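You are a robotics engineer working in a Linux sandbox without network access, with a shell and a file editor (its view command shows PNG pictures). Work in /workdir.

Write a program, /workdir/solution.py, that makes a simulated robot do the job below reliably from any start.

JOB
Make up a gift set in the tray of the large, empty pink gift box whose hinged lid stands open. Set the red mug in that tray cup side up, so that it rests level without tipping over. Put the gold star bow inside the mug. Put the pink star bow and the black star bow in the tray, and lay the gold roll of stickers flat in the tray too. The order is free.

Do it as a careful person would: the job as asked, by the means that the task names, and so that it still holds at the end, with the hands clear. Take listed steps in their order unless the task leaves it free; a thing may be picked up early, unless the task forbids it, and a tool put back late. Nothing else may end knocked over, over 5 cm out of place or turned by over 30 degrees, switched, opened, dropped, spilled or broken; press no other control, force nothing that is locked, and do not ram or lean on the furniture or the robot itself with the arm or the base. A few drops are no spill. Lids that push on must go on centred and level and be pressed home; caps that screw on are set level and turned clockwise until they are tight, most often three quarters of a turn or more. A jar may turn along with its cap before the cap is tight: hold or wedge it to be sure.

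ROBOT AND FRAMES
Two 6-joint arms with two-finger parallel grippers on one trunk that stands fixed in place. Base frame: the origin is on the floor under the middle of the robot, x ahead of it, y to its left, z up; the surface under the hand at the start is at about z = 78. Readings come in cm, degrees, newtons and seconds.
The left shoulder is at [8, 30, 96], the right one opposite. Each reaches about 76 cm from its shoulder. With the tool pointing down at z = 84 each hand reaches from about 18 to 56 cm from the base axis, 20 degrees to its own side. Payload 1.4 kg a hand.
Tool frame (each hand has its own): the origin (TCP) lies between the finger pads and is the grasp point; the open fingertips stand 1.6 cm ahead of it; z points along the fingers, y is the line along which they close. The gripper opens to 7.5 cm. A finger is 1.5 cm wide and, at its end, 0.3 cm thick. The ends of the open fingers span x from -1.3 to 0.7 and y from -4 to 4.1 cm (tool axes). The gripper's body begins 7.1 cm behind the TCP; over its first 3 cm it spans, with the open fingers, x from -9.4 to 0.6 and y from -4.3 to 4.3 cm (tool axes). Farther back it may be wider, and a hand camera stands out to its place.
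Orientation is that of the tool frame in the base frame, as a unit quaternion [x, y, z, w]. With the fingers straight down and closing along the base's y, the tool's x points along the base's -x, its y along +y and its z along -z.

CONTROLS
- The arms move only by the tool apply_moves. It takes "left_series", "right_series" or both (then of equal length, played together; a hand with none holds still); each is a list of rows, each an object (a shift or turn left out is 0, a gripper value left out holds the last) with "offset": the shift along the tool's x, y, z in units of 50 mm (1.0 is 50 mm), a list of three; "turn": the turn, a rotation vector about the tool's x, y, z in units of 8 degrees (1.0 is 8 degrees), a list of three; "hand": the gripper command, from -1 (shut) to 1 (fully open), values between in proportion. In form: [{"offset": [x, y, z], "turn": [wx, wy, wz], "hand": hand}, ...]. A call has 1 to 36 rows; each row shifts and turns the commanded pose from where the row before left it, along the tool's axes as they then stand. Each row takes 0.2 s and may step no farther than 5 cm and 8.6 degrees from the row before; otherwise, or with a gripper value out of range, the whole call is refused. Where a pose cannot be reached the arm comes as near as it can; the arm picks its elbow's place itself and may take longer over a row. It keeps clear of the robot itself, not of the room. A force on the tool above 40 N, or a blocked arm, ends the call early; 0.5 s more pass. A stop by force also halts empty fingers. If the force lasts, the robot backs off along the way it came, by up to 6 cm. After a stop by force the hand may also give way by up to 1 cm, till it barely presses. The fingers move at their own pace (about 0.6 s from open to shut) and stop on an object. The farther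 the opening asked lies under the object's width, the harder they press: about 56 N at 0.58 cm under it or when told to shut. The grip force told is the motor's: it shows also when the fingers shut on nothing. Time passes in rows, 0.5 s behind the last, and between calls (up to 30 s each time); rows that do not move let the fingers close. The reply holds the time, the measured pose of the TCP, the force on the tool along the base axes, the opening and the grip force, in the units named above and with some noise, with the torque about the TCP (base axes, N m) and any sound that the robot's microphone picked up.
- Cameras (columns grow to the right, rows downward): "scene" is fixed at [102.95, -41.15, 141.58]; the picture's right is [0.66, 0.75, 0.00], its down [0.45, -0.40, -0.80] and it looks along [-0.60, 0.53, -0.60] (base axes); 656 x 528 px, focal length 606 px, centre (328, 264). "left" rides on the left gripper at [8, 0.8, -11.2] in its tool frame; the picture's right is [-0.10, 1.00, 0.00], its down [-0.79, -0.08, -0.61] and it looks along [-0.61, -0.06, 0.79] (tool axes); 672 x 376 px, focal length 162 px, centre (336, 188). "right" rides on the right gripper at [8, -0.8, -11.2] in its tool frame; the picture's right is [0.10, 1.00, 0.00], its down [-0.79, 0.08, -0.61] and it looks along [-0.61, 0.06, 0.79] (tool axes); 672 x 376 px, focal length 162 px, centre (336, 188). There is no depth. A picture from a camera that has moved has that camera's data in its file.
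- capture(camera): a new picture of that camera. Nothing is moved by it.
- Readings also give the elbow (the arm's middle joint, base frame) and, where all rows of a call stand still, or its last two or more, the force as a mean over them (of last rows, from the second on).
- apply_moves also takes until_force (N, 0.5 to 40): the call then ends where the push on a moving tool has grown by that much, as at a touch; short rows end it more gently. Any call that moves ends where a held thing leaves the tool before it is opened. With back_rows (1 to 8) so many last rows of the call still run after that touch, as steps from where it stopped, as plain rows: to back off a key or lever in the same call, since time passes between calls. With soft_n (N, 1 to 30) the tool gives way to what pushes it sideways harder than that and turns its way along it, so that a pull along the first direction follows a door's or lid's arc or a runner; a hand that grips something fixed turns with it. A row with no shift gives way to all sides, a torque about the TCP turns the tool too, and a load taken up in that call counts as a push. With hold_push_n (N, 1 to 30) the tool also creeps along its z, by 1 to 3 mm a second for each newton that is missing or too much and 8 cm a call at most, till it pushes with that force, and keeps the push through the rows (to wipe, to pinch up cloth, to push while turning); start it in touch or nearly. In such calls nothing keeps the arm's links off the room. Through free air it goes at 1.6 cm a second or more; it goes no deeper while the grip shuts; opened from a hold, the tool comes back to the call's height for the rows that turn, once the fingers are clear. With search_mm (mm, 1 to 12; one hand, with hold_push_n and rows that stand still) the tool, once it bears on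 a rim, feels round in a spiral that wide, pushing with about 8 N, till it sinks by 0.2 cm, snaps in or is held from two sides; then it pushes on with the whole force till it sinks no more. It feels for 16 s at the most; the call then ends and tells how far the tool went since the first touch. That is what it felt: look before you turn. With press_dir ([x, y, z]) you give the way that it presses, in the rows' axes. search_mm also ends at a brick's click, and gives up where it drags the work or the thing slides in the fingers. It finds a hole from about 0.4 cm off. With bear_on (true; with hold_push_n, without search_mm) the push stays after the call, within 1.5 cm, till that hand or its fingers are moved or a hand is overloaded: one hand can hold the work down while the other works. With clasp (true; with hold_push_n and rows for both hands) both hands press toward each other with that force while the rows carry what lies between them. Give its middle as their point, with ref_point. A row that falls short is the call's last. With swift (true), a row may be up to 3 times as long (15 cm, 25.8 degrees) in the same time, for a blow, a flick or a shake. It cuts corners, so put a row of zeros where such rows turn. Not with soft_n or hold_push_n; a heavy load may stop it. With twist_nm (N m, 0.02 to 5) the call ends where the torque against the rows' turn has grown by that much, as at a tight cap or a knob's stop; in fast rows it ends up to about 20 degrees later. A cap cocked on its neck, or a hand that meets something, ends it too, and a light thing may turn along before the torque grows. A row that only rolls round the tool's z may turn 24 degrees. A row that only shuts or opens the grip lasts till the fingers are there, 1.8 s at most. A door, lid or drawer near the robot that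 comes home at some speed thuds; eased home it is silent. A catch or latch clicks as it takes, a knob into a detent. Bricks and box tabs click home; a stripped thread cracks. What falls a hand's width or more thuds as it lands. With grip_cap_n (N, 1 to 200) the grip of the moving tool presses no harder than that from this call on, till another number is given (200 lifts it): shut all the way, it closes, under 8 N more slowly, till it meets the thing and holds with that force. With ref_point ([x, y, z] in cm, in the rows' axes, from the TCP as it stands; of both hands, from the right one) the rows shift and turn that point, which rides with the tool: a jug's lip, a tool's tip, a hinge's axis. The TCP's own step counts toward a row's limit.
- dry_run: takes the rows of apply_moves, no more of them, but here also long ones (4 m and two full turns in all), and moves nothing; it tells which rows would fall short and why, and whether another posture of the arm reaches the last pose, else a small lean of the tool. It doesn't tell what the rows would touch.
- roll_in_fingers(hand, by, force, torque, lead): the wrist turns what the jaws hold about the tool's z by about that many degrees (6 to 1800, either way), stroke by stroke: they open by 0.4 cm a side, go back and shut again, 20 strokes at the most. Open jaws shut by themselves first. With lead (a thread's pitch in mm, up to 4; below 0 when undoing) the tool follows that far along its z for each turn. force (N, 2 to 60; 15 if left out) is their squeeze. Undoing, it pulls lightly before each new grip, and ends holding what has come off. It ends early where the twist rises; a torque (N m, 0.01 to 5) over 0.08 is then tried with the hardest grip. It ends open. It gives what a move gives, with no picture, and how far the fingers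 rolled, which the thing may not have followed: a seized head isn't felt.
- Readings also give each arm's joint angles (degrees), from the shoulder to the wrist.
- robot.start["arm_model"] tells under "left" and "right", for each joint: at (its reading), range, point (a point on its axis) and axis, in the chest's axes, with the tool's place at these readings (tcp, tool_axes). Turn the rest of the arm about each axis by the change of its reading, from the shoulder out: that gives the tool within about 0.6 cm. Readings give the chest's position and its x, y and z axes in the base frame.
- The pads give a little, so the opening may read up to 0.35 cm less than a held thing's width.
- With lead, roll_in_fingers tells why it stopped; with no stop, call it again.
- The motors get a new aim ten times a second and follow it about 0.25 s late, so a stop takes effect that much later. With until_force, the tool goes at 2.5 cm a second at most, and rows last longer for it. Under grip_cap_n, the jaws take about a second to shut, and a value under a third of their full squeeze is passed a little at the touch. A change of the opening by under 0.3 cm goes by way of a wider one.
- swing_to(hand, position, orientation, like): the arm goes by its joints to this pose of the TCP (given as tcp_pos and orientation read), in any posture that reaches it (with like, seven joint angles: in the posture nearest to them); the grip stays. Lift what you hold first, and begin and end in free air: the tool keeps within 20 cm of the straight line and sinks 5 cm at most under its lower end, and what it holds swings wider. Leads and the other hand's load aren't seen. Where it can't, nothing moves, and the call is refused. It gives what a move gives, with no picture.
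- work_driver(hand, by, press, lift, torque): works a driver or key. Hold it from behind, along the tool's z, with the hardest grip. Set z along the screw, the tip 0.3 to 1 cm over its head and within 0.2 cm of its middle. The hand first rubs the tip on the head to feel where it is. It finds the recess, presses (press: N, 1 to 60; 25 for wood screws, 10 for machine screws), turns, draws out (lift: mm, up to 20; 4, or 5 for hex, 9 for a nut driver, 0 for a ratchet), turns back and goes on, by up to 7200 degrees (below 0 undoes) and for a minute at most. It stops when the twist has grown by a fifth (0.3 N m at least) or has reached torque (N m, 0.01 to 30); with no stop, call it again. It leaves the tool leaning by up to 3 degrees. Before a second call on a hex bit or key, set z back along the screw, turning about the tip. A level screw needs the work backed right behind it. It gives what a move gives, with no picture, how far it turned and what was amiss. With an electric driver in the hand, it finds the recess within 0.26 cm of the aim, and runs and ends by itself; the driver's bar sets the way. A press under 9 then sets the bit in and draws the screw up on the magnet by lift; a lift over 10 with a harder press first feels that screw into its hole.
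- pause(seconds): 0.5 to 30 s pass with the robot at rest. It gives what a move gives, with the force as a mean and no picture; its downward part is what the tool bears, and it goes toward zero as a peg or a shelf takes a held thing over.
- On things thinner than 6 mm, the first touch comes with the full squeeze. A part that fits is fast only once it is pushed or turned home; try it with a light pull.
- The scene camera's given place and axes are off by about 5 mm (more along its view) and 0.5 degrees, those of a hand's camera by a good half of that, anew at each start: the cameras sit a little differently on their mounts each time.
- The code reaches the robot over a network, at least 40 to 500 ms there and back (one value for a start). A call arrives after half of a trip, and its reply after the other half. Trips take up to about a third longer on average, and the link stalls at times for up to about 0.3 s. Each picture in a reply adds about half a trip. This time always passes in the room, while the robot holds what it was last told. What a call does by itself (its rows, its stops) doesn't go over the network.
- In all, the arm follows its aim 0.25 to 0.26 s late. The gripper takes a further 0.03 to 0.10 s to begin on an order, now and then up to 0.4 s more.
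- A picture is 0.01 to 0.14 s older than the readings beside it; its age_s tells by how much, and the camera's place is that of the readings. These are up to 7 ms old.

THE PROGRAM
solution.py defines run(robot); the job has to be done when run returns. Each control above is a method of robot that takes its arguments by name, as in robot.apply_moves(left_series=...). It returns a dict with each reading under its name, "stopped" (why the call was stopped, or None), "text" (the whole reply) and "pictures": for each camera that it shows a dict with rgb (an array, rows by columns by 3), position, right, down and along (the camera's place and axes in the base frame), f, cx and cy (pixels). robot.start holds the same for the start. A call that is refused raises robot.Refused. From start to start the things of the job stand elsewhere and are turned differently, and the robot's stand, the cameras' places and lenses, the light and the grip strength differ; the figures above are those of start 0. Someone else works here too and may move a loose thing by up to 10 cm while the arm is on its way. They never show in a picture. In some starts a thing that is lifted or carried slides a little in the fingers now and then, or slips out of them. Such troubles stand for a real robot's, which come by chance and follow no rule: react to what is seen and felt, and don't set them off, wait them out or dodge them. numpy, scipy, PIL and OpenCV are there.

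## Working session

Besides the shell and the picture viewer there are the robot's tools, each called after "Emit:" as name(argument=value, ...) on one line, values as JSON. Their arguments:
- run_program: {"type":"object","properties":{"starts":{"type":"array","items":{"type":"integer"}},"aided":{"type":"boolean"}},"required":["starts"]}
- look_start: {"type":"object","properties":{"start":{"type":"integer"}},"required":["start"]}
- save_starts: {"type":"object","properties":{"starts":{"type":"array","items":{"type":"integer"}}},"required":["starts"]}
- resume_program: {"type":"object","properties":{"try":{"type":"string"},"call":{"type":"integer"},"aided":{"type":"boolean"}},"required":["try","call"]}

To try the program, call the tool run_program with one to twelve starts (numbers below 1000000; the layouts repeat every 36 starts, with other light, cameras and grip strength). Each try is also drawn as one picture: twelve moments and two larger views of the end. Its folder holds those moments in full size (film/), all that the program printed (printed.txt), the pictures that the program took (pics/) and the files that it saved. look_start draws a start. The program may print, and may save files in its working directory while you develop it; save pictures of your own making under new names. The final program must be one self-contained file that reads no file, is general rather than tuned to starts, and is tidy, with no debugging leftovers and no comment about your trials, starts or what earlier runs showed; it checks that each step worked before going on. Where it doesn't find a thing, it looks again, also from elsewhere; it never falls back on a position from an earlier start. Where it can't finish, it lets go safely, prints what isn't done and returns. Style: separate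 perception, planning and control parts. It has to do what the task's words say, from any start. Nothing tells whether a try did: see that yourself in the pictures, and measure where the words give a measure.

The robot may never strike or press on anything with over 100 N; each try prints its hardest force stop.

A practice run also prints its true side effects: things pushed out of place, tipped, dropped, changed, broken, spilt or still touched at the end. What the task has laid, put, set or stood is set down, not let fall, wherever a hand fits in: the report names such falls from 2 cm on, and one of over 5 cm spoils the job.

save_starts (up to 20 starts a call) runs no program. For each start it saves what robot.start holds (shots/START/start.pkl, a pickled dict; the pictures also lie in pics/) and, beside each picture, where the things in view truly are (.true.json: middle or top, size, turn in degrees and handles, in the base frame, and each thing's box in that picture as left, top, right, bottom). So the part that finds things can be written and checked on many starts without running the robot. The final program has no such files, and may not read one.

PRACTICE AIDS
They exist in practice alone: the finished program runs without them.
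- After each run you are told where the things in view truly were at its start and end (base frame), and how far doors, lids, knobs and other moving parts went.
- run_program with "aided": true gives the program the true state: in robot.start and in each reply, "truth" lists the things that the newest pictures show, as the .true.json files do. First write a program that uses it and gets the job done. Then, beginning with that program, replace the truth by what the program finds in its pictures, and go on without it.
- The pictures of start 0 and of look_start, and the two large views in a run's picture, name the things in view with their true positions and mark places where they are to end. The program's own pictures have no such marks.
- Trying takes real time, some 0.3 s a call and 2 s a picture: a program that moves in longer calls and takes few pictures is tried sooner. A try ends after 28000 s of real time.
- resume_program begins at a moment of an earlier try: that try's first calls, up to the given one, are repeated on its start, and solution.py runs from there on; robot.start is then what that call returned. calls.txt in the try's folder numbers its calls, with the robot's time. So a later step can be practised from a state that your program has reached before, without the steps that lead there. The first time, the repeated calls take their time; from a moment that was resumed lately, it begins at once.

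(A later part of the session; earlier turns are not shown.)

Emit:
run_program(starts=[534,615,633,642,651,665,700,727,758,790,823,857], aided=true)

```text
start 534: the program ran to its end; ended at 396 s after 234 calls; force stops 0; side effects: none; picture: runs/045_start534/film.png
truly, at the start (base frame, cm): mug middle [71.1, 20.7, 82.7], turned -151.0 degrees; pink large magnetic gift box tray top [77.0, -14.0, 78.2], turned -92.0 degrees; star bow middle [42.6, 27.2, 78.9], turned 63.0 degrees; star bow middle [47.5, 6.8, 78.9], turned 105.0 degrees; star bow middle [35.2, 13.1, 78.9], turned 102.0 degrees; seal sticker roll middle [53.3, -21.8, 79.5], turned 87.0 degrees; cord offcut middle [46.9, -32.0, 78.2]; black rag middle [47.4, -8.0, 78.2]; ribbon spool middle [68.0, 54.0, 79.4], turned -164.0 degrees; large magnetic gift box middle [77.0, -14.0, 81.5], turned -92.0 degrees
truly, at the end (base frame, cm): mug middle [69.5, -4.8, 83.0], turned -139.0 degrees; pink large magnetic gift box tray top [76.8, -14.1, 78.2], turned -92.0 degrees; star bow middle [71.1, -26.0, 79.2], turned 49.0 degrees; star bow middle [73.5, -20.3, 79.2], turned 54.0 degrees; seal sticker roll middle [72.6, -12.7, 79.8], turned 72.0 degrees; cord offcut middle [46.9, -32.0, 78.2]; ribbon spool middle [68.0, 54.0, 79.4], turned -164.0 degrees; sliding gift box middle [66.0, 70.0, 80.2], turned -180.0 degrees
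truly, parts that move: gold magnetic gift box lid turns from 0 (shut) to 125 (open) degrees: -0 at the start, -0 to -0 on the way, -0 at the end; pink sliding gift box drawer slides from 0 (shut) to 100 (open) mm: -0 at the start, -0 to -0 on the way, -0 at the end; pink sliding gift box ribbon tab turns from -150 (shut) to 150 (open) degrees: -0 at the start, -0 to -0 on the way, -0 at the end; pink large magnetic gift box lid turns from 0 (shut) to 125 (open) degrees: 125 at the start, 125 to 125 on the way, 125 at the end; pink large magnetic gift box ribbon tab turns from -150 (shut) to 150 (open) degrees: -124.6 at the start, -125 to -124.6 on the way, -125 at the end; gold magnetic gift box ribbon tab turns from -150 (shut) to 150 (open) degrees: 0 at the start, 0 to 0 on the way, 0 at the end; pink magnetic gift box lid turns from 0 (shut) to 125 (open) degrees: -0 at the start, -0 to -0 on the way, -0 at the end
The gift set is made up.

start 615: the program ran to its end; ended at 397 s after 214 calls; force stops 0; side effects: none; picture: runs/045_start615/film.png
truly, at the start (base frame, cm): mug middle [74.0, 13.6, 82.7], turned -168.0 degrees; pink large magnetic gift box tray top [77.0, -14.0, 78.2], turned -92.0 degrees; star bow middle [48.6, 20.0, 78.9], turned 79.0 degrees; star bow middle [49.0, 7.2, 78.9], turned -103.0 degrees; star bow middle [36.9, 20.1, 78.9], turned 146.0 degrees; seal sticker roll middle [43.4, -21.8, 79.5], turned 170.0 degrees; cord offcut middle [46.9, -32.0, 78.2]; black rag middle [47.4, -8.0, 78.2]; ribbon spool middle [68.0, 54.0, 79.4], turned -164.0 degrees; large magnetic gift box middle [77.0, -14.0, 81.5], turned -92.0 degrees
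truly, at the end (base frame, cm): mug middle [72.8, -5.3, 83.0], turned 39.0 degrees; pink large magnetic gift box tray top [77.0, -14.0, 78.2], turned -92.0 degrees; star bow middle [71.0, -20.2, 79.2], turned -135.0 degrees; star bow middle [73.5, -26.0, 79.2], turned 71.0 degrees; seal sticker roll middle [74.6, -14.2, 79.8], turned 171.0 degrees; cord offcut middle [46.9, -32.0, 78.2]; ribbon spool middle [68.0, 54.0, 79.4], turned -164.0 degrees
truly, parts that move: gold magnetic gift box lid turns from 0 (shut) to 125 (open) degrees: -0 at the start, -0 to -0 on the way, -0 at the end; gold magnetic gift box ribbon tab turns from -150 (shut) to 150 (open) degrees: 0 at the start, 0 to 0 on the way, 0 at the end; pink sliding gift box ribbon tab turns from -150 (shut) to 150 (open) degrees: -0 at the start, -0 to -0 on the way, -0 at the end; pink large magnetic gift box lid turns from 0 (shut) to 125 (open) degrees: 125 at the start, 125 to 125 on the way, 125 at the end; pink sliding gift box drawer slides from 0 (shut) to 100 (open) mm: -0 at the start, -0 to -0 on the way, -0 at the end; pink large magnetic gift box ribbon tab turns from -150 (shut) to 150 (open) degrees: -124.6 at the start, -124.6 to -124.6 on the way, -124.6 at the end
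The gift set is made up.

start 633: the program ran to its end; ended at 915 s after 540 calls; force stops 0; side effects: mug tipped; picture: runs/045_start633/film.png
truly, at the start (base frame, cm): mug middle [65.6, 19.9, 82.7], turned -158.0 degrees; pink large magnetic gift box tray top [77.0, -14.0, 78.2], turned -92.0 degrees; star bow middle [49.4, 38.6, 78.9], turned 42.0 degrees; star bow middle [54.1, 10.6, 78.9], turned -24.0 degrees; star bow middle [34.8, 11.6, 78.9], turned -61.0 degrees; seal sticker roll middle [45.1, -23.3, 79.5], turned -67.0 degrees; cord offcut middle [46.9, -32.0, 78.2]; black rag middle [47.4, -8.0, 78.2]; ribbon spool middle [68.0, 54.0, 79.4], turned -164.0 degrees; large magnetic gift box middle [77.0, -14.0, 81.5], turned -92.0 degrees
truly, at the end (base frame, cm): mug middle [42.9, 12.3, 81.1], turned -170.0 degrees; pink large magnetic gift box tray top [77.0, -14.0, 78.2], turned -92.0 degrees; star bow middle [72.8, -20.3, 79.2], turned -57.0 degrees; star bow middle [73.9, -26.4, 79.2], turned -132.0 degrees; seal sticker roll middle [74.6, -13.9, 79.8], turned -83.0 degrees; cord offcut middle [46.9, -32.0, 78.2]; ribbon spool middle [68.0, 54.0, 79.4], turned -164.0 degrees; sliding gift box middle [66.0, 70.0, 80.2], turned -180.0 degrees
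truly, parts that move: pink magnetic gift box ribbon tab turns from -150 (shut) to 150 (open) degrees: 0 at the start, 0 to 0 on the way, 0 at the end; gold magnetic gift box ribbon tab turns from -150 (shut) to 150 (open) degrees: 0 at the start, 0 to 0 on the way, 0 at the end; pink sliding gift box ribbon tab turns from -150 (shut) to 150 (open) degrees: -0 at the start, -0 to -0 on the way, -0 at the end; gold magnetic gift box lid turns from 0 (shut) to 125 (open) degrees: -0 at the start, -0 to -0 on the way, -0 at the end; pink sliding gift box drawer slides from 0 (shut) to 100 (open) mm: -0 at the start, -0 to -0 on the way, -0 at the end; pink large magnetic gift box lid turns from 0 (shut) to 125 (open) degrees: 125 at the start, 125 to 125 on the way, 125 at the end; pink large magnetic gift box ribbon tab turns from -150 (shut) to 150 (open) degrees: -124.6 at the start, -124.6 to -124.6 on the way, -124.6 at the end; pink magnetic gift box lid turns from 0 (shut) to 125 (open) degrees: -0 at the start, -0 to -0 on the way, -0 at the end
Setback: the red mug slipped out
Setback: the right arm was stopped: stopped in row 1 (right hand): the held thing left the tool; the commanded pose is now the measured one
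Setback: the fingers did not get the red mug
Setback: the fingers did not get the red mug
Setback: the fingers did not get the red mug
Setback: the fingers met something over the red mug
Setback: the fingers did not get the red mug
Setback: the red mug is not where it was
Not done: red mug

start 642: the program ran to its end; ended at 407 s after 217 calls; force stops 0; side effects: none; picture: runs/045_start642/film.png
truly, at the start (base frame, cm): mug middle [71.1, 20.7, 82.7], turned -151.0 degrees; pink large magnetic gift box tray top [77.0, -14.0, 78.2], turned -92.0 degrees; star bow middle [42.6, 27.2, 78.9], turned 63.0 degrees; star bow middle [47.5, 6.8, 78.9], turned 105.0 degrees; star bow middle [35.2, 13.1, 78.9], turned 102.0 degrees; seal sticker roll middle [53.3, -21.8, 79.5], turned 87.0 degrees; cord offcut middle [46.9, -32.0, 78.2]; black rag middle [47.4, -8.0, 78.2]; ribbon spool middle [68.0, 54.0, 79.4], turned -164.0 degrees; large magnetic gift box middle [77.0, -14.0, 81.5], turned -92.0 degrees
truly, at the end (base frame, cm): mug middle [69.6, -4.3, 83.0], turned -137.0 degrees; pink large magnetic gift box tray top [77.0, -14.0, 78.2], turned -92.0 degrees; star bow middle [70.7, -25.9, 79.2], turned 46.0 degrees; star bow middle [73.1, -20.2, 79.2], turned 53.0 degrees; seal sticker roll middle [72.7, -12.7, 79.8], turned 92.0 degrees; cord offcut middle [46.9, -32.0, 78.2]; ribbon spool middle [68.0, 54.0, 79.4], turned -164.0 degrees; sliding gift box middle [66.0, 70.0, 80.2], turned -180.0 degrees
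truly, parts that move: gold magnetic gift box lid turns from 0 (shut) to 125 (open) degrees: -0 at the start, -0 to -0 on the way, -0 at the end; pink sliding gift box ribbon tab turns from -150 (shut) to 150 (open) degrees: -0 at the start, -0 to -0 on the way, -0 at the end; pink sliding gift box drawer slides from 0 (shut) to 100 (open) mm: -0 at the start, -0 to -0 on the way, -0 at the end; pink large magnetic gift box lid turns from 0 (shut) to 125 (open) degrees: 125 at the start, 125 to 125 on the way, 125 at the end; pink large magnetic gift box ribbon tab turns from -150 (shut) to 150 (open) degrees: -124.6 at the start, -124.8 to -124.6 on the way, -124.8 at the end; gold magnetic gift box ribbon tab turns from -150 (shut) to 150 (open) degrees: 0 at the start, 0 to 0 on the way, 0 at the end; pink magnetic gift box lid turns from 0 (shut) to 125 (open) degrees: -0 at the start, -0 to -0 on the way, -0 at the end
Setback: the gold star bow is not where it was
The gift set is made up.

start 651: the program ran to its end; ended at 338 s after 226 calls; force stops 0; side effects: none; picture: runs/045_start651/film.png
truly, at the start (base frame, cm): mug middle [74.0, 13.6, 82.7], turned -168.0 degrees; pink large magnetic gift box tray top [77.0, -14.0, 78.2], turned -92.0 degrees; star bow middle [48.6, 20.0, 78.9], turned 79.0 degrees; star bow middle [49.0, 7.2, 78.9], turned -103.0 degrees; star bow middle [36.9, 20.1, 78.9], turned 146.0 degrees; seal sticker roll middle [43.4, -21.8, 79.5], turned 170.0 degrees; cord offcut middle [46.9, -32.0, 78.2]; black rag middle [47.4, -8.0, 78.2]; ribbon spool middle [68.0, 54.0, 79.4], turned -164.0 degrees; large magnetic gift box middle [77.0, -14.0, 81.5], turned -92.0 degrees
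truly, at the end (base frame, cm): mug middle [70.3, -5.5, 83.0], turned -132.0 degrees; pink large magnetic gift box tray top [77.0, -14.0, 78.2], turned -92.0 degrees; star bow middle [74.2, -13.3, 79.2], turned -129.0 degrees; star bow middle [70.3, -19.2, 79.2], turned 97.0 degrees; seal sticker roll middle [73.6, -25.7, 79.8], turned 122.0 degrees; cord offcut middle [46.9, -32.0, 78.2]; ribbon spool middle [68.0, 54.0, 79.4], turned -164.0 degrees; sliding gift box middle [66.0, 70.0, 80.2], turned -180.0 degrees
truly, parts that move: gold magnetic gift box lid turns from 0 (shut) to 125 (open) degrees: -0 at the start, -0 to -0 on the way, -0 at the end; gold magnetic gift box ribbon tab turns from -150 (shut) to 150 (open) degrees: 0 at the start, 0 to 0 on the way, 0 at the end; pink sliding gift box ribbon tab turns from -150 (shut) to 150 (open) degrees: -0 at the start, -0 to -0 on the way, -0 at the end; pink large magnetic gift box lid turns from 0 (shut) to 125 (open) degrees: 125 at the start, 125 to 125 on the way, 125 at the end; pink sliding gift box drawer slides from 0 (shut) to 100 (open) mm: -0 at the start, -0 to -0 on the way, -0 at the end; pink large magnetic gift box ribbon tab turns from -150 (shut) to 150 (open) degrees: -124.6 at the start, -124.7 to -124.6 on the way, -124.7 at the end
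Setback: the gold star bow is not where it was
The gift set is made up.

start 665: the program ran to its end; ended at 316 s after 213 calls; force stops 0; side effects: none; picture: runs/045_start665/film.png
truly, at the start (base frame, cm): mug middle [70.3, 26.0, 82.7], turned 47.0 degrees; pink large magnetic gift box tray top [77.0, -14.0, 78.2], turned -92.0 degrees; star bow middle [54.6, 25.4, 78.9], turned 136.0 degrees; star bow middle [51.1, 5.6, 78.9], turned 65.0 degrees; star bow middle [43.6, 16.7, 78.9], turned -7.0 degrees; seal sticker roll middle [47.8, -24.5, 79.5], turned 38.0 degrees; cord offcut middle [46.9, -32.0, 78.2]; black rag middle [47.4, -8.0, 78.2]; ribbon spool middle [68.0, 54.0, 79.4], turned -164.0 degrees; large magnetic gift box middle [77.0, -14.0, 81.5], turned -92.0 degrees
truly, at the end (base frame, cm): mug middle [71.8, -3.5, 83.0], turned -10.0 degrees; pink large magnetic gift box tray top [77.0, -14.0, 78.2], turned -92.0 degrees; star bow middle [74.2, -10.1, 79.2], turned 42.0 degrees; star bow middle [73.0, -17.5, 79.2], turned -68.0 degrees; seal sticker roll middle [72.5, -25.0, 79.8], turned -5.0 degrees; cord offcut middle [46.9, -32.0, 78.2]; ribbon spool middle [68.0, 54.0, 79.4], turned -164.0 degrees
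truly, parts that move: gold magnetic gift box lid turns from 0 (shut) to 125 (open) degrees: -0 at the start, -0 to -0 on the way, -0 at the end; pink sliding gift box ribbon tab turns from -150 (shut) to 150 (open) degrees: -0 at the start, -0 to -0 on the way, -0 at the end; pink sliding gift box drawer slides from 0 (shut) to 100 (open) mm: -0 at the start, -0 to -0 on the way, -0 at the end; pink large magnetic gift box lid turns from 0 (shut) to 125 (open) degrees: 125 at the start, 125 to 125 on the way, 125 at the end; gold magnetic gift box ribbon tab turns from -150 (shut) to 150 (open) degrees: 0 at the start, 0 to 0 on the way, 0 at the end; pink large magnetic gift box ribbon tab turns from -150 (shut) to 150 (open) degrees: -124.6 at the start, -124.6 to -124.6 on the way, -124.6 at the end
The gift set is made up.

start 700: the program ran to its end; ended at 363 s after 204 calls; force stops 0; side effects: none; picture: runs/045_start700/film.png
truly, at the start (base frame, cm): mug middle [59.2, 18.4, 82.7], turned 172.0 degrees; pink large magnetic gift box tray top [72.0, -9.0, 78.2], turned -92.0 degrees; star bow middle [47.7, 16.1, 78.9], turned 152.0 degrees; star bow middle [37.2, 15.5, 78.9], turned -105.0 degrees; star bow middle [29.3, 35.2, 78.9], turned -5.0 degrees; seal sticker roll middle [38.6, -22.1, 79.5], turned -91.0 degrees; cord offcut middle [41.9, -27.0, 78.2]; black rag middle [42.4, -3.0, 78.2]; ribbon spool middle [63.0, 59.0, 79.4], turned -164.0 degrees; large magnetic gift box middle [72.0, -9.0, 81.5], turned -92.0 degrees; gold magnetic gift box ribbon tab middle [80.8, 25.0, 79.3], turned to 0.0 degrees (shut -150.0, open 150.0)
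truly, at the end (base frame, cm): mug middle [66.3, 1.2, 83.0], turned -139.0 degrees; pink large magnetic gift box tray top [72.0, -9.0, 78.2], turned -92.0 degrees; star bow middle [67.4, 2.1, 79.9], turned -154.0 degrees; star bow middle [64.6, -13.8, 79.2], turned 176.0 degrees; star bow middle [68.0, -19.5, 79.2], turned -60.0 degrees; seal sticker roll middle [67.9, -7.1, 79.8], turned -103.0 degrees; ribbon spool middle [63.0, 59.0, 79.4], turned -164.0 degrees; cord offcut middle [41.9, -27.0, 78.2]; sliding gift box middle [61.0, 75.0, 80.2], turned -180.0 degrees
truly, parts that move: gold magnetic gift box ribbon tab turns from -150 (shut) to 150 (open) degrees: 0 at the start, 0 to 0 on the way, 0 at the end; gold magnetic gift box lid turns from 0 (shut) to 125 (open) degrees: -0 at the start, -0 to -0 on the way, -0 at the end; pink sliding gift box ribbon tab turns from -150 (shut) to 150 (open) degrees: -0 at the start, -0 to -0 on the way, -0 at the end; pink large magnetic gift box lid turns from 0 (shut) to 125 (open) degrees: 125 at the start, 125 to 125 on the way, 125 at the end; pink sliding gift box drawer slides from 0 (shut) to 100 (open) mm: -0 at the start, -0 to -0 on the way, -0 at the end; pink large magnetic gift box ribbon tab turns from -150 (shut) to 150 (open) degrees: -124.6 at the start, -124.6 to -124.6 on the way, -124.6 at the end
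The gift set is made up.

start 727: the program ran to its end; ended at 329 s after 197 calls; force stops 0; side effects: none; picture: runs/045_start727/film.png
truly, at the start (base frame, cm): mug middle [61.1, 20.3, 82.7], turned -104.0 degrees; pink large magnetic gift box tray top [72.0, -9.0, 78.2], turned -92.0 degrees; star bow middle [49.9, 38.1, 78.9], turned -76.0 degrees; star bow middle [44.2, 27.1, 78.9], turned 60.0 degrees; star bow middle [33.2, 15.2, 78.9], turned 108.0 degrees; seal sticker roll middle [51.6, -17.6, 79.5], turned 124.0 degrees; cord offcut middle [41.9, -27.0, 78.2]; black rag middle [42.4, -3.0, 78.2]; ribbon spool middle [63.0, 59.0, 79.4], turned -164.0 degrees; large magnetic gift box middle [72.0, -9.0, 81.5], turned -92.0 degrees; gold magnetic gift box ribbon tab middle [80.8, 25.0, 79.3], turned to 0.0 degrees (shut -150.0, open 150.0)
truly, at the end (base frame, cm): mug middle [66.5, 0.4, 83.0], turned -105.0 degrees; pink large magnetic gift box tray top [72.0, -9.0, 78.2], turned -92.0 degrees; star bow middle [67.3, 2.0, 79.9], turned -101.0 degrees; star bow middle [64.6, -13.6, 79.2], turned 5.0 degrees; star bow middle [69.4, -7.0, 79.2], turned 69.0 degrees; seal sticker roll middle [69.2, -19.0, 79.8], turned 118.0 degrees; ribbon spool middle [63.0, 59.0, 79.4], turned -164.0 degrees; cord offcut middle [41.9, -27.0, 78.2]
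truly, parts that move: gold magnetic gift box ribbon tab turns from -150 (shut) to 150 (open) degrees: 0 at the start, 0 to 0 on the way, 0 at the end; gold magnetic gift box lid turns from 0 (shut) to 125 (open) degrees: -0 at the start, -0 to -0 on the way, -0 at the end; pink magnetic gift box ribbon tab turns from -150 (shut) to 150 (open) degrees: 0 at the start, 0 to 0 on the way, 0 at the end; pink sliding gift box drawer slides from 0 (shut) to 100 (open) mm: -0 at the start, -0 to -0 on the way, -0 at the end; pink sliding gift box ribbon tab turns from -150 (shut) to 150 (open) degrees: -0 at the start, -0 to -0 on the way, -0 at the end; pink large magnetic gift box lid turns from 0 (shut) to 125 (open) degrees: 125 at the start, 125 to 125 on the way, 125 at the end; pink large magnetic gift box ribbon tab turns from -150 (shut) to 150 (open) degrees: -124.6 at the start, -124.6 to -124.6 on the way, -124.6 at the end
The gift set is made up.

start 758: the program ran to its end; ended at 293 s after 177 calls; force stops 0; side effects: none; picture: runs/045_start758/film.png
truly, at the start (base frame, cm): mug middle [66.1, 28.6, 82.7], turned 127.0 degrees; pink large magnetic gift box tray top [72.0, -9.0, 78.2], turned -92.0 degrees; star bow middle [45.2, 24.7, 78.9], turned 160.0 degrees; star bow middle [49.3, 12.4, 78.9], turned -139.0 degrees; star bow middle [28.4, 20.2, 78.9], turned 148.0 degrees; seal sticker roll middle [52.7, -21.2, 79.5], turned -61.0 degrees; cord offcut middle [41.9, -27.0, 78.2]; black rag middle [42.4, -3.0, 78.2]; ribbon spool middle [63.0, 59.0, 79.4], turned -164.0 degrees; large magnetic gift box middle [72.0, -9.0, 81.5], turned -92.0 degrees; gold magnetic gift box ribbon tab middle [80.8, 25.0, 79.3],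 turned to 0.0 degrees (shut -150.0, open 150.0)
truly, at the end (base frame, cm): mug middle [65.9, -0.6, 83.0], turned 86.0 degrees; pink large magnetic gift box tray top [72.0, -9.0, 78.2], turned -92.0 degrees; star bow middle [65.1, -2.0, 79.9], turned 128.0 degrees; star bow middle [68.3, -19.7, 79.2], turned 165.0 degrees; star bow middle [68.4, -11.1, 79.2], turned 80.0 degrees; seal sticker roll middle [76.6, -17.6, 79.8], turned -43.0 degrees; cord offcut middle [41.9, -27.0, 78.2]; ribbon spool middle [63.0, 59.0, 79.4], turned -164.0 degrees; sliding gift box middle [61.0, 75.0, 80.2], turned -180.0 degrees
truly, parts that move: gold magnetic gift box ribbon tab turns from -150 (shut) to 150 (open) degrees: 0 at the start, 0 to 0 on the way, 0 at the end; gold magnetic gift box lid turns from 0 (shut) to 125 (open) degrees: -0 at the start, -0 to -0 on the way, -0 at the end; pink sliding gift box ribbon tab turns from -150 (shut) to 150 (open) degrees: -0 at the start, -0 to -0 on the way, -0 at the end; pink sliding gift box drawer slides from 0 (shut) to 100 (open) mm: -0 at the start, -0 to -0 on the way, -0 at the end; pink large magnetic gift box lid turns from 0 (shut) to 125 (open) degrees: 125 at the start, 125 to 125 on the way, 125 at the end; pink large magnetic gift box ribbon tab turns from -150 (shut) to 150 (open) degrees: -124.6 at the start, -124.9 to -124.6 on the way, -124.9 at the end; pink magnetic gift box ribbon tab turns from -150 (shut) to 150 (open) degrees: 0 at the start, 0 to 0 on the way, 0 at the end
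The gift set is made up.

start 790: the program ran to its end; ended at 335 s after 184 calls; force stops 0; side effects: none; picture: runs/045_start790/film.png
truly, at the start (base frame, cm): mug middle [65.9, 8.3, 82.7], turned 75.0 degrees; pink large magnetic gift box tray top [67.0, -19.0, 78.2], turned -92.0 degrees; star bow middle [39.2, 26.3, 78.9], turned -105.0 degrees; star bow middle [29.1, 11.9, 78.9], turned -103.0 degrees; star bow middle [29.0, 20.8, 78.9], turned -172.0 degrees; seal sticker roll middle [34.3, -27.4, 79.5], turned -105.0 degrees; cord offcut middle [36.9, -37.0, 78.2]; black rag middle [37.4, -13.0, 78.2]; ribbon spool middle [58.0, 49.0, 79.4], turned -164.0 degrees; large magnetic gift box middle [67.0, -19.0, 81.5], turned -92.0 degrees; sliding gift box middle [56.0, 65.0, 80.2], turned -180.0 degrees; gold magnetic gift box ribbon tab middle [75.8, 15.0, 79.3], turned to 0.0 degrees (shut -150.0, open 150.0); pink sliding gift box ribbon tab middle [78.4, 39.0, 80.3], turned to -0.0 degrees (shut -150.0, open 150.0); gold magnetic gift box lid middle [80.8, 15.0, 82.9], turned to -0.0 degrees (shut 0.0, open 125.0); pink magnetic gift box ribbon tab middle [68.3, 63.0, 79.6], turned to 0.0 degrees (shut -150.0, open 150.0)
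truly, at the end (base frame, cm): mug middle [62.6, -7.3, 83.0], turned 26.0 degrees; star bow middle [71.3, -24.3, 79.2], turned -140.0 degrees; star bow middle [62.3, -28.2, 79.2], turned 122.0 degrees; seal sticker roll middle [61.5, -18.8, 79.8], turned -116.0 degrees; cord offcut middle [36.9, -37.0, 78.2]
truly, parts that move: gold magnetic gift box ribbon tab turns from -150 (shut) to 150 (open) degrees: 0 at the start, 0 to 0 on the way, 0 at the end; pink sliding gift box ribbon tab turns from -150 (shut) to 150 (open) degrees: -0 at the start, -0 to -0 on the way, -0 at the end; gold magnetic gift box lid turns from 0 (shut) to 125 (open) degrees: -0 at the start, -0 to -0 on the way, -0 at the end; pink magnetic gift box ribbon tab turns from -150 (shut) to 150 (open) degrees: 0 at the start, 0 to 0 on the way, 0 at the end; pink large magnetic gift box lid turns from 0 (shut) to 125 (open) degrees: 125 at the start, 125 to 125 on the way, 125 at the end; pink sliding gift box drawer slides from 0 (shut) to 100 (open) mm: -0 at the start, -0 to -0 on the way, -0 at the end; pink large magnetic gift box ribbon tab turns from -150 (shut) to 150 (open) degrees: -124.6 at the start, -124.6 to -124.6 on the way, -124.6 at the end; pink magnetic gift box lid turns from 0 (shut) to 125 (open) degrees: -0 at the start, -0 to -0 on the way, -0 at the end
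Setback: the black star bow is not where it was
The gift set is made up.

start 823: the program ran to its end; ended at 337 s after 199 calls; force stops 0; side effects: none; picture: runs/045_start823/film.png
truly, at the start (base frame, cm): mug middle [53.6, 28.3, 82.7], turned -154.0 degrees; pink large magnetic gift box tray top [62.0, -9.0, 78.2], turned -92.0 degrees; star bow middle [42.1, 16.9, 78.9], turned -80.0 degrees; star bow middle [32.3, 13.2, 78.9], turned 169.0 degrees; star bow middle [23.5, 32.7, 78.9], turned 174.0 degrees; seal sticker roll middle [29.0, -21.7, 79.5], turned 83.0 degrees; cord offcut middle [31.9, -27.0, 78.2]; ribbon spool middle [53.0, 59.0, 79.4], turned -164.0 degrees; sliding gift box middle [51.0, 75.0, 80.2], turned -180.0 degrees; black rag middle [32.4, -3.0, 78.2]; large magnetic gift box middle [62.0, -9.0, 81.5], turned -92.0 degrees; smoothing block middle [51.0, 92.0, 79.1], turned -100.0 degrees; pink magnetic gift box lid middle [69.6, 73.0, 83.9], turned to -0.0 degrees (shut 0.0, open 125.0)
truly, at the end (base frame, cm): mug middle [56.7, -0.4, 83.0], turned -128.0 degrees; pink large magnetic gift box tray top [62.0, -9.0, 78.2], turned -92.0 degrees; star bow middle [58.0, 1.1, 79.9], turned -39.0 degrees; star bow middle [58.4, -18.4, 79.2], turned 142.0 degrees; star bow middle [57.8, -9.7, 79.2], turned 125.0 degrees; seal sticker roll middle [65.4, -12.3, 79.8], turned 39.0 degrees; cord offcut middle [31.9, -27.0, 78.2]
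truly, parts that move: pink magnetic gift box lid turns from 0 (shut) to 125 (open) degrees: -0 at the start, -0 to -0 on the way, -0 at the end; gold magnetic gift box ribbon tab turns from -150 (shut) to 150 (open) degrees: 0 at the start, 0 to 0 on the way, 0 at the end; gold magnetic gift box lid turns from 0 (shut) to 125 (open) degrees: -0 at the start, -0 to -0 on the way, -0 at the end; pink sliding gift box ribbon tab turns from -150 (shut) to 150 (open) degrees: -0 at the start, -0 to -0 on the way, -0 at the end; pink sliding gift box drawer slides from 0 (shut) to 100 (open) mm: -0 at the start, -0 to -0 on the way, -0 at the end; pink large magnetic gift box lid turns from 0 (shut) to 125 (open) degrees: 125 at the start, 125 to 125 on the way, 125 at the end; pink large magnetic gift box ribbon tab turns from -150 (shut) to 150 (open) degrees: -124.6 at the start, -124.6 to -124.6 on the way, -124.6 at the end
The gift set is made up.

start 857: the program ran to its end; ended at 362 s after 189 calls; force stops 0; side effects: none; picture: runs/045_start857/film.png
truly, at the start (base frame, cm): mug middle [65.8, 18.1, 82.7], turned 157.0 degrees; pink large magnetic gift box tray top [67.0, -9.0, 78.2], turned -92.0 degrees; star bow middle [38.4, 43.9, 78.9], turned -132.0 degrees; star bow middle [33.4, 15.0, 78.9], turned -86.0 degrees; star bow middle [23.9, 29.3, 78.9], turned 79.0 degrees; seal sticker roll middle [26.4, -23.5, 79.5], turned -172.0 degrees; cord offcut middle [36.9, -27.0, 78.2]; black rag middle [37.4, -3.0, 78.2]; ribbon spool middle [58.0, 59.0, 79.4], turned -164.0 degrees; large magnetic gift box middle [67.0, -9.0, 81.5], turned -92.0 degrees; gold magnetic gift box ribbon tab middle [75.8, 25.0, 79.3], turned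 to 0.0 degrees (shut -150.0, open 150.0); gold magnetic gift box lid middle [80.8, 25.0, 82.9], turned to -0.0 degrees (shut 0.0, open 125.0); magnetic gift box middle [82.0, 25.0, 80.5], turned -90.0 degrees; pink sliding gift box ribbon tab middle [78.4, 49.0, 80.3], turned to -0.0 degrees (shut -150.0, open 150.0)
truly, at the end (base frame, cm): mug middle [63.5, 0.3, 83.0], turned 147.0 degrees; pink large magnetic gift box tray top [67.0, -9.0, 78.2], turned -92.0 degrees; star bow middle [65.3, -0.2, 79.9], turned -167.0 degrees; star bow middle [74.0, -18.7, 79.2], turned -151.0 degrees; star bow middle [63.5, -18.5, 79.2], turned -36.0 degrees; seal sticker roll middle [61.6, -8.7, 79.8], turned 118.0 degrees; ribbon spool middle [58.0, 59.0, 79.4], turned -164.0 degrees; cord offcut middle [36.9, -27.0, 78.2]
truly, parts that move: gold magnetic gift box ribbon tab turns from -150 (shut) to 150 (open) degrees: 0 at the start, 0 to 0 on the way, 0 at the end; gold magnetic gift box lid turns from 0 (shut) to 125 (open) degrees: -0 at the start, -0 to -0 on the way, -0 at the end; pink sliding gift box ribbon tab turns from -150 (shut) to 150 (open) degrees: -0 at the start, -0 to -0 on the way, -0 at the end; pink magnetic gift box ribbon tab turns from -150 (shut) to 150 (open) degrees: 0 at the start, 0 to 0 on the way, 0 at the end; pink large magnetic gift box lid turns from 0 (shut) to 125 (open) degrees: 125 at the start, 125 to 125 on the way, 125 at the end; pink large magnetic gift box ribbon tab turns from -150 (shut) to 150 (open) degrees: -124.6 at the start, -124.6 to -124.6 on the way, -124.6 at the end; pink sliding gift box drawer slides from 0 (shut) to 100 (open) mm: -0 at the start, -0 to -0 on the way, -0 at the end
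The gift set is made up.
```

```bash
cd /workdir && cat sm.sh lg.sh; ./sm.sh 045_start633 | uniq -f1 | head -80
```

```text
# summary of a run: sm.sh 012_start3
awk '{ if (match($0,/\[[0-9]+\]/)) { n=substr($0,RSTART+1,RLENGTH-2)+0 } if ($0 ~ /^(PICK|PRINT|SEARCH|INSPECT|GOLD|cpu|Trace)/ || $0 ~ /ANCHOR/) print n, $0 }' runs/$1/log.txt | sed -E 's/ +/ /g; s/\[ /[/g; s/\. /  /g; s/\.\]/]/g; s/ +/ /g' | cut -c1-130
# usage: lg.sh run start from to [width]
awk -v a=$3 -v b=$4 '{ if (match($0,/\[[0-9]+\]/)) { n=substr($0,RSTART+1,RLENGTH-2)+0 } if (n>=a && n<=b) print }' runs/$1_start$2/log.txt | sed -E 's/ +/ /g; s/\[ /[/g; s/\. /  /g; s/\.\]/]/g; s/ +/ /g' | cut -c1-${5:-170}
6 PICK gold star bow left [11 35 0] rim 0 -> red mug [66.61 20.48 88 ] cost 0.8
40 GOLD True 2.5
44 PICK gold roll of stickers right [29 45 0] rim 0 -> tray [74.28 -14.23 79.95] cost 7.6
74 PICK pink star bow right [40 45 0] rim 0 -> tray [71.87 -20.57 79.3 ] cost 6.9
107 PICK black star bow right [55 40 0] rim 0 -> tray [73.14 -26.33 79.95] cost 13.3
135 PICK red mug left [11 45 -0] rim 1 -> table [36 6 78] cost 7.9
174 PICK red mug right [49 60 0] rim -1 -> tray [69.24 -7.59 78.3 ] cost 5.5
189 PRINT Setback: the red mug slipped out
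190 SEARCH ['red mug'] set()
191 PRINT Setback: the right arm was stopped: stopped in row 1 (right hand): the held thing left the tool; the commanded pose is n
203 PICK red mug left [-51 20 0] rim -1 -> table [45 27 78] cost 25.9
225 PRINT Setback: the fingers did not get the red mug
229 PICK red mug left [-11 30 -0] rim -1 -> table [48 21 78] cost 27.0
252 PRINT Setback: the fingers did not get the red mug
255 PICK red mug left [-71 55 0] rim -1 -> table [45 27 78] cost 28.3
277 PRINT Setback: the fingers did not get the red mug
280 SEARCH ['red mug'] set()
293 PICK red mug left [-70 20 0] rim -1 -> table [42 24 78] cost 25.9
305 PRINT Setback: the fingers met something over the red mug
307 PICK red mug left [-30 30 0] rim -1 -> table [42 24 78] cost 26.5
328 PRINT Setback: the fingers did not get the red mug
332 PICK red mug right [85 30 -0] rim 1 -> table [48 -24 78] cost 27.9
337 PRINT Setback: the red mug is not where it was
338 SEARCH ['red mug'] set()
539 PRINT Not done: red mug
539 cpu 147.01025927400002
```

View /workdir/runs/045_start633/film.png

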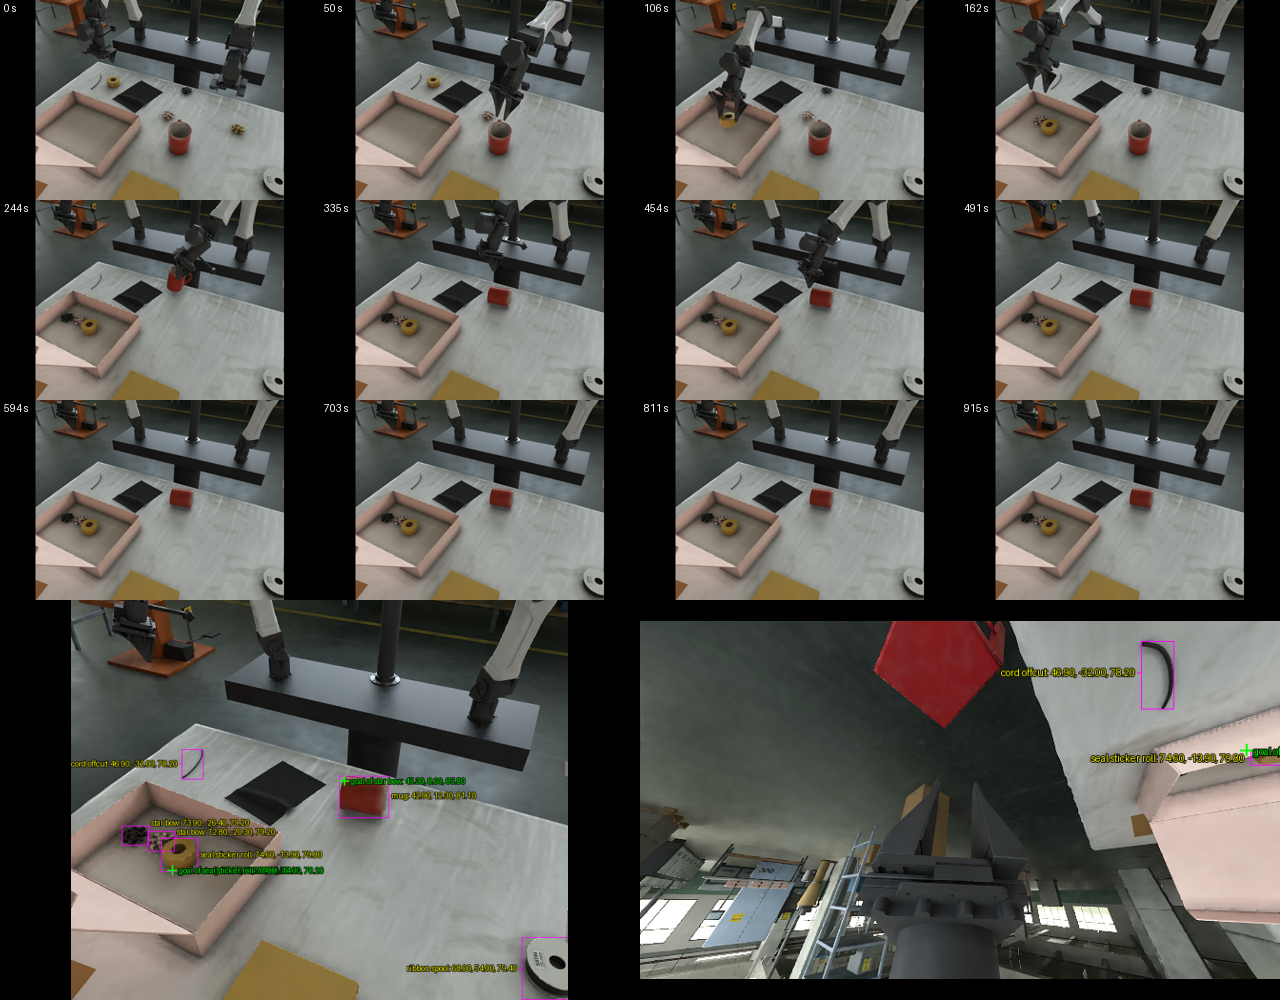

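```bash
cd /workdir && cat src/p0_head.py src/p5_job.py
```

```text
"""Make up a gift set: mug, sticker roll and two bows into the tray, the gold bow into the mug.

Parts: geometry, perception, planning, control, and the job that ties them together.
Lengths are in cm and angles in degrees, in the base frame unless said otherwise.
"""
from copy import copy
from dataclasses import dataclass, field

import cv2
import numpy as np
from scipy.ndimage import gaussian_filter1d
from scipy.spatial import ConvexHull
from scipy.spatial.transform import Rotation

TABLE_Z = 78.0
UP = np.array([0.0, 0.0, 1.0])
SIDES = ("left", "right")

# The gift box, in its own frame: x from the front wall to the hinge, y across, z up from the table.
BOX_HALF = np.array([12.58, 17.27])
BOX_FOOT, BOX_HEIGHT = 0.15, 7.0
BOX_WALL = 0.27
TRAY_FLOOR, TRAY_LINING = 0.3, 0.5
LID_LEAN, LID_LENGTH, LID_FLAP, LID_OVERHANG = 35.2, 25.4, 3.8, 0.1


@dataclass(frozen=True)
class Kind:
    """A round thing of the job."""
    radius: float
    height: float
    reach: float   # from a shoulder, beyond which no hand could take it off the table


BOX, MUG, ROLL = "pink gift box", "red mug", "gold roll of stickers"
GOLD_BOW, PINK_BOW, BLACK_BOW = "gold star bow", "pink star bow", "black star bow"
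BOWS = (GOLD_BOW, PINK_BOW, BLACK_BOW)
KINDS = {
    MUG: Kind(3.9, 9.5, 78.0),
    ROLL: Kind(3.2, 3.0, 72.0),
    GOLD_BOW: Kind(2.55, 1.9, 71.0),
    BLACK_BOW: Kind(2.55, 1.9, 71.0),
    PINK_BOW: Kind(2.55, 1.9, 71.0),
}
MUG_WALL = 0.4
# Middle line of the mug's handle: distance from the mug's axis, height over its foot.
HANDLE = np.array([[4.5, 7.9], [5.6, 7.8], [6.6, 7.1], [7.2, 5.8], [7.0, 4.5], [6.3, 3.4], [5.3, 2.7], [4.4, 2.4]])


# ======================================================================================
# The job
# ======================================================================================

MOST_STEPS = 36
MOST_SEARCHES = 5
MOST_MISSES = 3
DEEP_PINCH = 0.53   # the opening from which the pads lie well along the curve of the mug's wall
PARKING_SWINGS = (45.0, 80.0)
BEARING_LOOKS = ((0.0, 0.0), (-20.0, 35.0), (20.0, -35.0))   # swing from the box's bearing, yaw
LOOKOUTS = [(swing, radius) for radius in (30.0, 46.0) for swing in (-15.0, -55.0, 25.0)]


class Job:
    def __init__(self, robot):
        self.robot = robot
        self.world = World()
        self.arms = {side: Arm(robot, side) for side in SIDES}
        self.grip = None
        self.searches = 0

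    def run(self):
        pictures = self.robot.start["pictures"]
        self.look_from_afar(pictures["scene"])
        for side, arm in self.arms.items():
            self.look(arm, pictures[side])
        for _ in range(MOST_STEPS):
            try:
                if not self.step():
                    break
            except Setback as setback:
                print("Setback:", setback)
                self.recover()
        for arm in self.arms.values():
            self.attempt(self.park, arm)
        undone = self.world.undone()
        print("Not done: " + ", ".join(undone) if undone else "The gift set is made up.")

    def step(self):
        """Does the next thing that is due; tells whether there is any use in going on."""
        world = self.world
        if not world.undone():
            self.inspect()
            return bool(world.undone())
        if world.missing() and self.searches == 0:
            self.search()
        move = None
        if world.box is not None:
            for arm in self.arms.values():
                self.find_bearings(arm)
            move = plan_move(world, [arm.calibration for arm in self.arms.values()])
        if move is None:
            world.drop_look_alikes()
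            self.search()
            world.reconsider_decoys()
            return self.searches <= MOST_SEARCHES
        arm = self.arms[move.side]
        self.make_way(arm)
        self.pick(arm, move)
        self.set_down(arm, move.goal, move.wish)
        self.look_from_afar()
        if move.goal == MUG:
            self.look_into_mug()
        return True

    @staticmethod
    def attempt(action, *arguments):
        """Tells whether an action that the job can do without went through."""
        try:
            action(*arguments)
        except Setback as setback:
            print("Setback:", setback)
            return False
        return True

    # ---- Looking ---------------------------------------------------------------------

    def look_from_afar(self, picture=None):
        view = View(picture or self.robot.capture(camera="scene")["pictures"]["scene"])
        for side, arm in self.arms.items():
            view.block_arm(side, arm.pose, arm.opening)
        self.world.locate_box(view)
        if self.world.box is not None:
            self.world.observe(view, from_hand=False)

    def look(self, arm, picture=None):
        """Looks with a hand's camera; tells whether the box was seen where it is known to be.

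        A hand that could not be calibrated on the box is only trusted about what lies right before it.
        """
        world, view = self.world, arm.view(picture)
        if self.grip is not None:
            self.grip.pose = held_pose(view, self.grip.name, arm.pose, self.grip.pose, world.handle_bearings())
        if world.box is None:
            world.locate_box(view)
        sure = world.box is not None and calibrate(view, world.box, arm.calibration, arm.read, self.grip is not None)
        if arm.calibration.known:
            world.observe(view, from_hand=True)
        elif world.box is not None and arm.bearing_looks == len(BEARING_LOOKS):
            view.height_doubt, view.reach = 1.5, 21.0
            world.observe(view, from_hand=True)
        return sure

    def find_bearings(self, arm):
        """Shows the box and the open fingers to the hand's camera until both have been fitted."""
        toward = np.clip(bearing(self.world.box.p - SWING_AXIS[arm.side]), -35.0, 35.0)
        for swing, yaw in BEARING_LOOKS[arm.bearing_looks:]:
            if arm.calibration.known and arm.mount_fitted:
                return
            arm.bearing_looks += 1
            self.visit(arm, raised_pose(arm.side, toward + swing, 42.0, yaw, 35.0))

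    def visit(self, arm, pose):
        """Looks from a pose, if the hand can get there."""
        self.make_way(arm)
        if pose is not None and self.attempt(self.travel, arm, pose):
            self.look(arm)

    def clear_view(self, swing):
        for arm in self.arms.values():
            self.attempt(self.park, arm, swing)
        self.look_from_afar()

    def search(self):
        """Looks for what is missing: from afar with the arms drawn aside, then all over with the hands."""
        self.searches += 1
        for swing in PARKING_SWINGS:
            self.clear_view(swing)
            if not self.world.missing():
                return
        if GOLD_BOW in self.world.missing():
            self.look_into_mug()
        for side, arm in self.arms.items():
            for swing, radius in LOOKOUTS:
                if self.world.missing():
                    self.visit(arm, raised_pose(side, outward(side, swing), radius, 0.0, radius - 30.0))

    def look_at(self, point, most_slant):
        """Looks down on a point with the hand that gets the better view of it."""
        views = [plan_viewpoint(self.world, arm.calibration, point, most_slant) for arm in self.arms.values()]
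        best = int(np.argmin([cost for cost, _ in views]))
        if np.isfinite(views[best][0]):
            self.visit(self.arms[SIDES[best]], views[best][1])

    def look_into_mug(self):
        if MUG in self.world.things and not self.world.bow_seen_in_mug:
            self.look_at(self.world.things[MUG].p + 2.0 * UP, 25.0)

    def inspect(self):
        """Checks that all is where it belongs, with the hands clear."""
        world = self.world
        self.look_into_mug()
        self.clear_view(PARKING_SWINGS[0])
        for name in list(world.unseen):
            if name in world.unseen and name in world.things:
                self.look_at(world.things[name].p, 50.0)

    # ---- Moving ----------------------------------------------------------------------

    def travel(self, arm, goal):
        spheres = gripper_spheres(arm.opening)
        if self.grip is not None:
            spheres = np.vstack([spheres, self.grip.spheres()])
        paths = plan_journey(self.world, arm.calibration, arm.calibration.true(arm.aim), goal, spheres)
        if not paths:
            raise Setback(f"no free way for the {arm.side} hand")
        for path in paths:
            arm.follow(path, FREE_PACE if self.grip is None else LADEN_PACE)

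    def park(self, arm, swing=PARKING_SWINGS[0]):
        goal = raised_pose(arm.side, outward(arm.side, swing), 36.0, 0.0, 20.0)
        if length(goal.p - arm.pose.p) > 5.0:
            self.travel(arm, goal)

    def make_way(self, arm):
        for other in self.arms.values():
            if other is not arm:
                self.park(other)

    def pick(self, arm, move):
        world, name = self.world, move.name
        planned = world.things[name].p
        most_cost = 4.0 + grasp_cost(world, arm.calibration, name, grasp_pose(name, planned, move.axes, move.rim))

        def grasp():
            if name not in world.things or apart(world.things[name].p, planned) > SLACK:
                raise Setback(f"the {name} is not where it was")
            pose = grasp_pose(name, world.things[name].p, move.axes, move.rim)
            if not grasp_cost(world, arm.calibration, name, pose) < most_cost:
                raise Setback(f"the {name} needs another grasp")
            return pose

        world.expect_miss(name, move.axes)
        arm.open(HANDLING[name].approach)
        self.travel(arm, above(world, arm.calibration, name, grasp(), planned))
        self.look(arm)
        top = above(world, arm.calibration, name, grasp(), planned)
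        arm.go(top, slack=1.0)
        arm.go(hover(name, grasp()))
        for _ in range(3):
            self.look(arm)
            off = apart(grasp().p, arm.pose.p)
            arm.settle(hover(name, grasp()))
            if off < 0.7:
                break
        self.close_on(arm, name, grasp())
        self.grip, arm.bears_mug = first_grip(name, arm.side, arm.pose, world.take(name), move.rim), name == MUG
        self.lift(arm, hover(name, Pose(arm.pose.p, move.axes)), top.shifted(TRAIL * UP))

    def lift(self, arm, just_clear, top):
        """Raises what is held, gently at first, and feels whether it stays in the fingers."""
        pinch = arm.opening
        for pose, pace in ((just_clear, FINE_PACE), (top, LADEN_PACE)):
            arm.go(pose, pace)
            self.check_grip(arm)
            if arm.opening < min(DEEP_PINCH, pinch - 0.15):
                self.look(arm)
                raise Setback(f"the {self.grip.name} has slid in the fingers")

    @staticmethod
    def close_on(arm, name, pose):
        """Lowers the fingers and shuts them. A pinch that only gets the edge of the mug's rim is made again, deeper."""
        for deeper in (0.0, 0.4, 0.8):
            if deeper:
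                arm.open(HANDLING[name].approach)
            if arm.lower(pose.shifted(-deeper * UP)) > 0.8 + deeper:
                raise Setback(f"the fingers met something over the {name}")
            arm.shut(HANDLING[name].force)
            if name != MUG or arm.opening > DEEP_PINCH:
                break
        if not arm.holds(name):
            raise Setback(f"the fingers did not get the {name}")

    def check_grip(self, arm):
        if not arm.holds(self.grip.name):
            raise Setback(f"the {self.grip.name} slipped out")

    def set_down(self, arm, goal, wish):
        world, grip, name = self.world, self.grip, self.grip.name

        def landing():
            self.check_grip(arm)
            if goal == MUG and MUG not in world.things:
                raise Setback(f"the {MUG} is not where it was")
            found = plan_landing(world, arm.calibration, grip, arm.pose, goal, wish)
            if found is None:
                raise Setback(f"no place for the {name}")
            return found

        def approach(spot, pose):
            self.travel(arm, above(world, arm.calibration, name, pose, spot))
            if not self.look(arm) and goal == TRAY:
                self.look_from_afar()
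                self.look(arm)

        if name == MUG:
            self.look(arm)
        spot, first = landing()
        approach(spot, first)
        wish = wish or Pose(spot, first.R @ grip.pose.R)
        spot, pose = landing()
        if apart(pose.p, first.p) > 2.0 or length(to_vector(pose.R.T @ first.R)) > 12.0:
            approach(spot, pose)
        top = above(world, arm.calibration, name, pose, spot)
        arm.go(top, slack=0.7)
        if goal == MUG:
            arm.go(pose.shifted(2.0 * UP))
            self.look(arm)
            spot = landing()[0]
        pose = setting_pose(world, grip, spot, pose.R)
        arm.go(pose.shifted(2.0 * UP))
        arm.settle(pose.shifted(2.0 * UP), 0.15 if goal == MUG else 0.25)
        self.check_grip(arm)
        if arm.lower(pose) > (1.2 if goal == TRAY else 1.5):
            raise Setback(f"the {name} met something on its way down")
        self.let_go(arm, goal)
        arm.go(top.shifted(TRAIL * UP))
        self.look(arm)

    def let_go(self, arm, goal):
        if arm.bears_mug:
            arm.rest_mug()
        name, placed = self.grip.name, arm.pose @ self.grip.pose
        arm.open(HANDLING[name].release)
        self.grip = None
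        self.world.put(name, placed, goal)
        if goal == MUG:
            self.narrow_fingers(arm, name)
        arm.go(hover(name, arm.pose), FINE_PACE)

    @staticmethod
    def narrow_fingers(arm, name):
        """Keeps the fingers from jamming in the mug's mouth, unless what they let go is still between them."""
        arm.open(KINDS[name].radius, HANDLING[name].force)
        if arm.opening > HANDLING[name].widths[0]:
            arm.open(HANDLING[name].release)

    def recover(self):
        """Gets both hands empty and clear of things, and sees how things stand."""
        for arm in self.arms.values():
            if self.grip is not None and self.grip.side == arm.side:
                self.attempt(self.unload, arm)
            elif arm.clenched:
                self.attempt(arm.open, min(arm.opening + 2.0, FULL_OPENING))
            self.attempt(self.rise, arm)
        self.world.drop_phantoms(MOST_MISSES)
        self.look_from_afar()

    def rise(self, arm):
        if arm.pose.p[2] < TRAVEL_Z:
            arm.go(Pose(at_height(arm.pose.p, TRAVEL_Z + TRAIL), arm.pose.R))

    def unload(self, arm):
        """Sets what is held down where it is, if it has not left its place or cannot be brought to bare table."""
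        world, grip = self.world, self.grip
        if arm.holds(grip.name) and apart((arm.pose @ grip.pose).p, world.taken_from[-1]) > 3.0:
            self.attempt(self.rise, arm)
            self.attempt(self.set_down, arm, TABLE, None)
        if self.grip is not None and arm.holds(grip.name):
            foot = world.on_ground((arm.pose @ grip.pose).p)
            pose = setting_pose(world, grip, foot, levelled(arm.pose.R, grip))
            self.attempt(arm.go, pose.shifted(2.0 * UP), FINE_PACE)
            self.attempt(arm.lower, pose)
            self.let_go(arm, TABLE)
        elif self.grip is not None:
            world.lose(grip.name, arm.pose.p)
            self.grip, arm.bears_mug, self.searches = None, False, 0


def run(robot):
    Job(robot).run()
```

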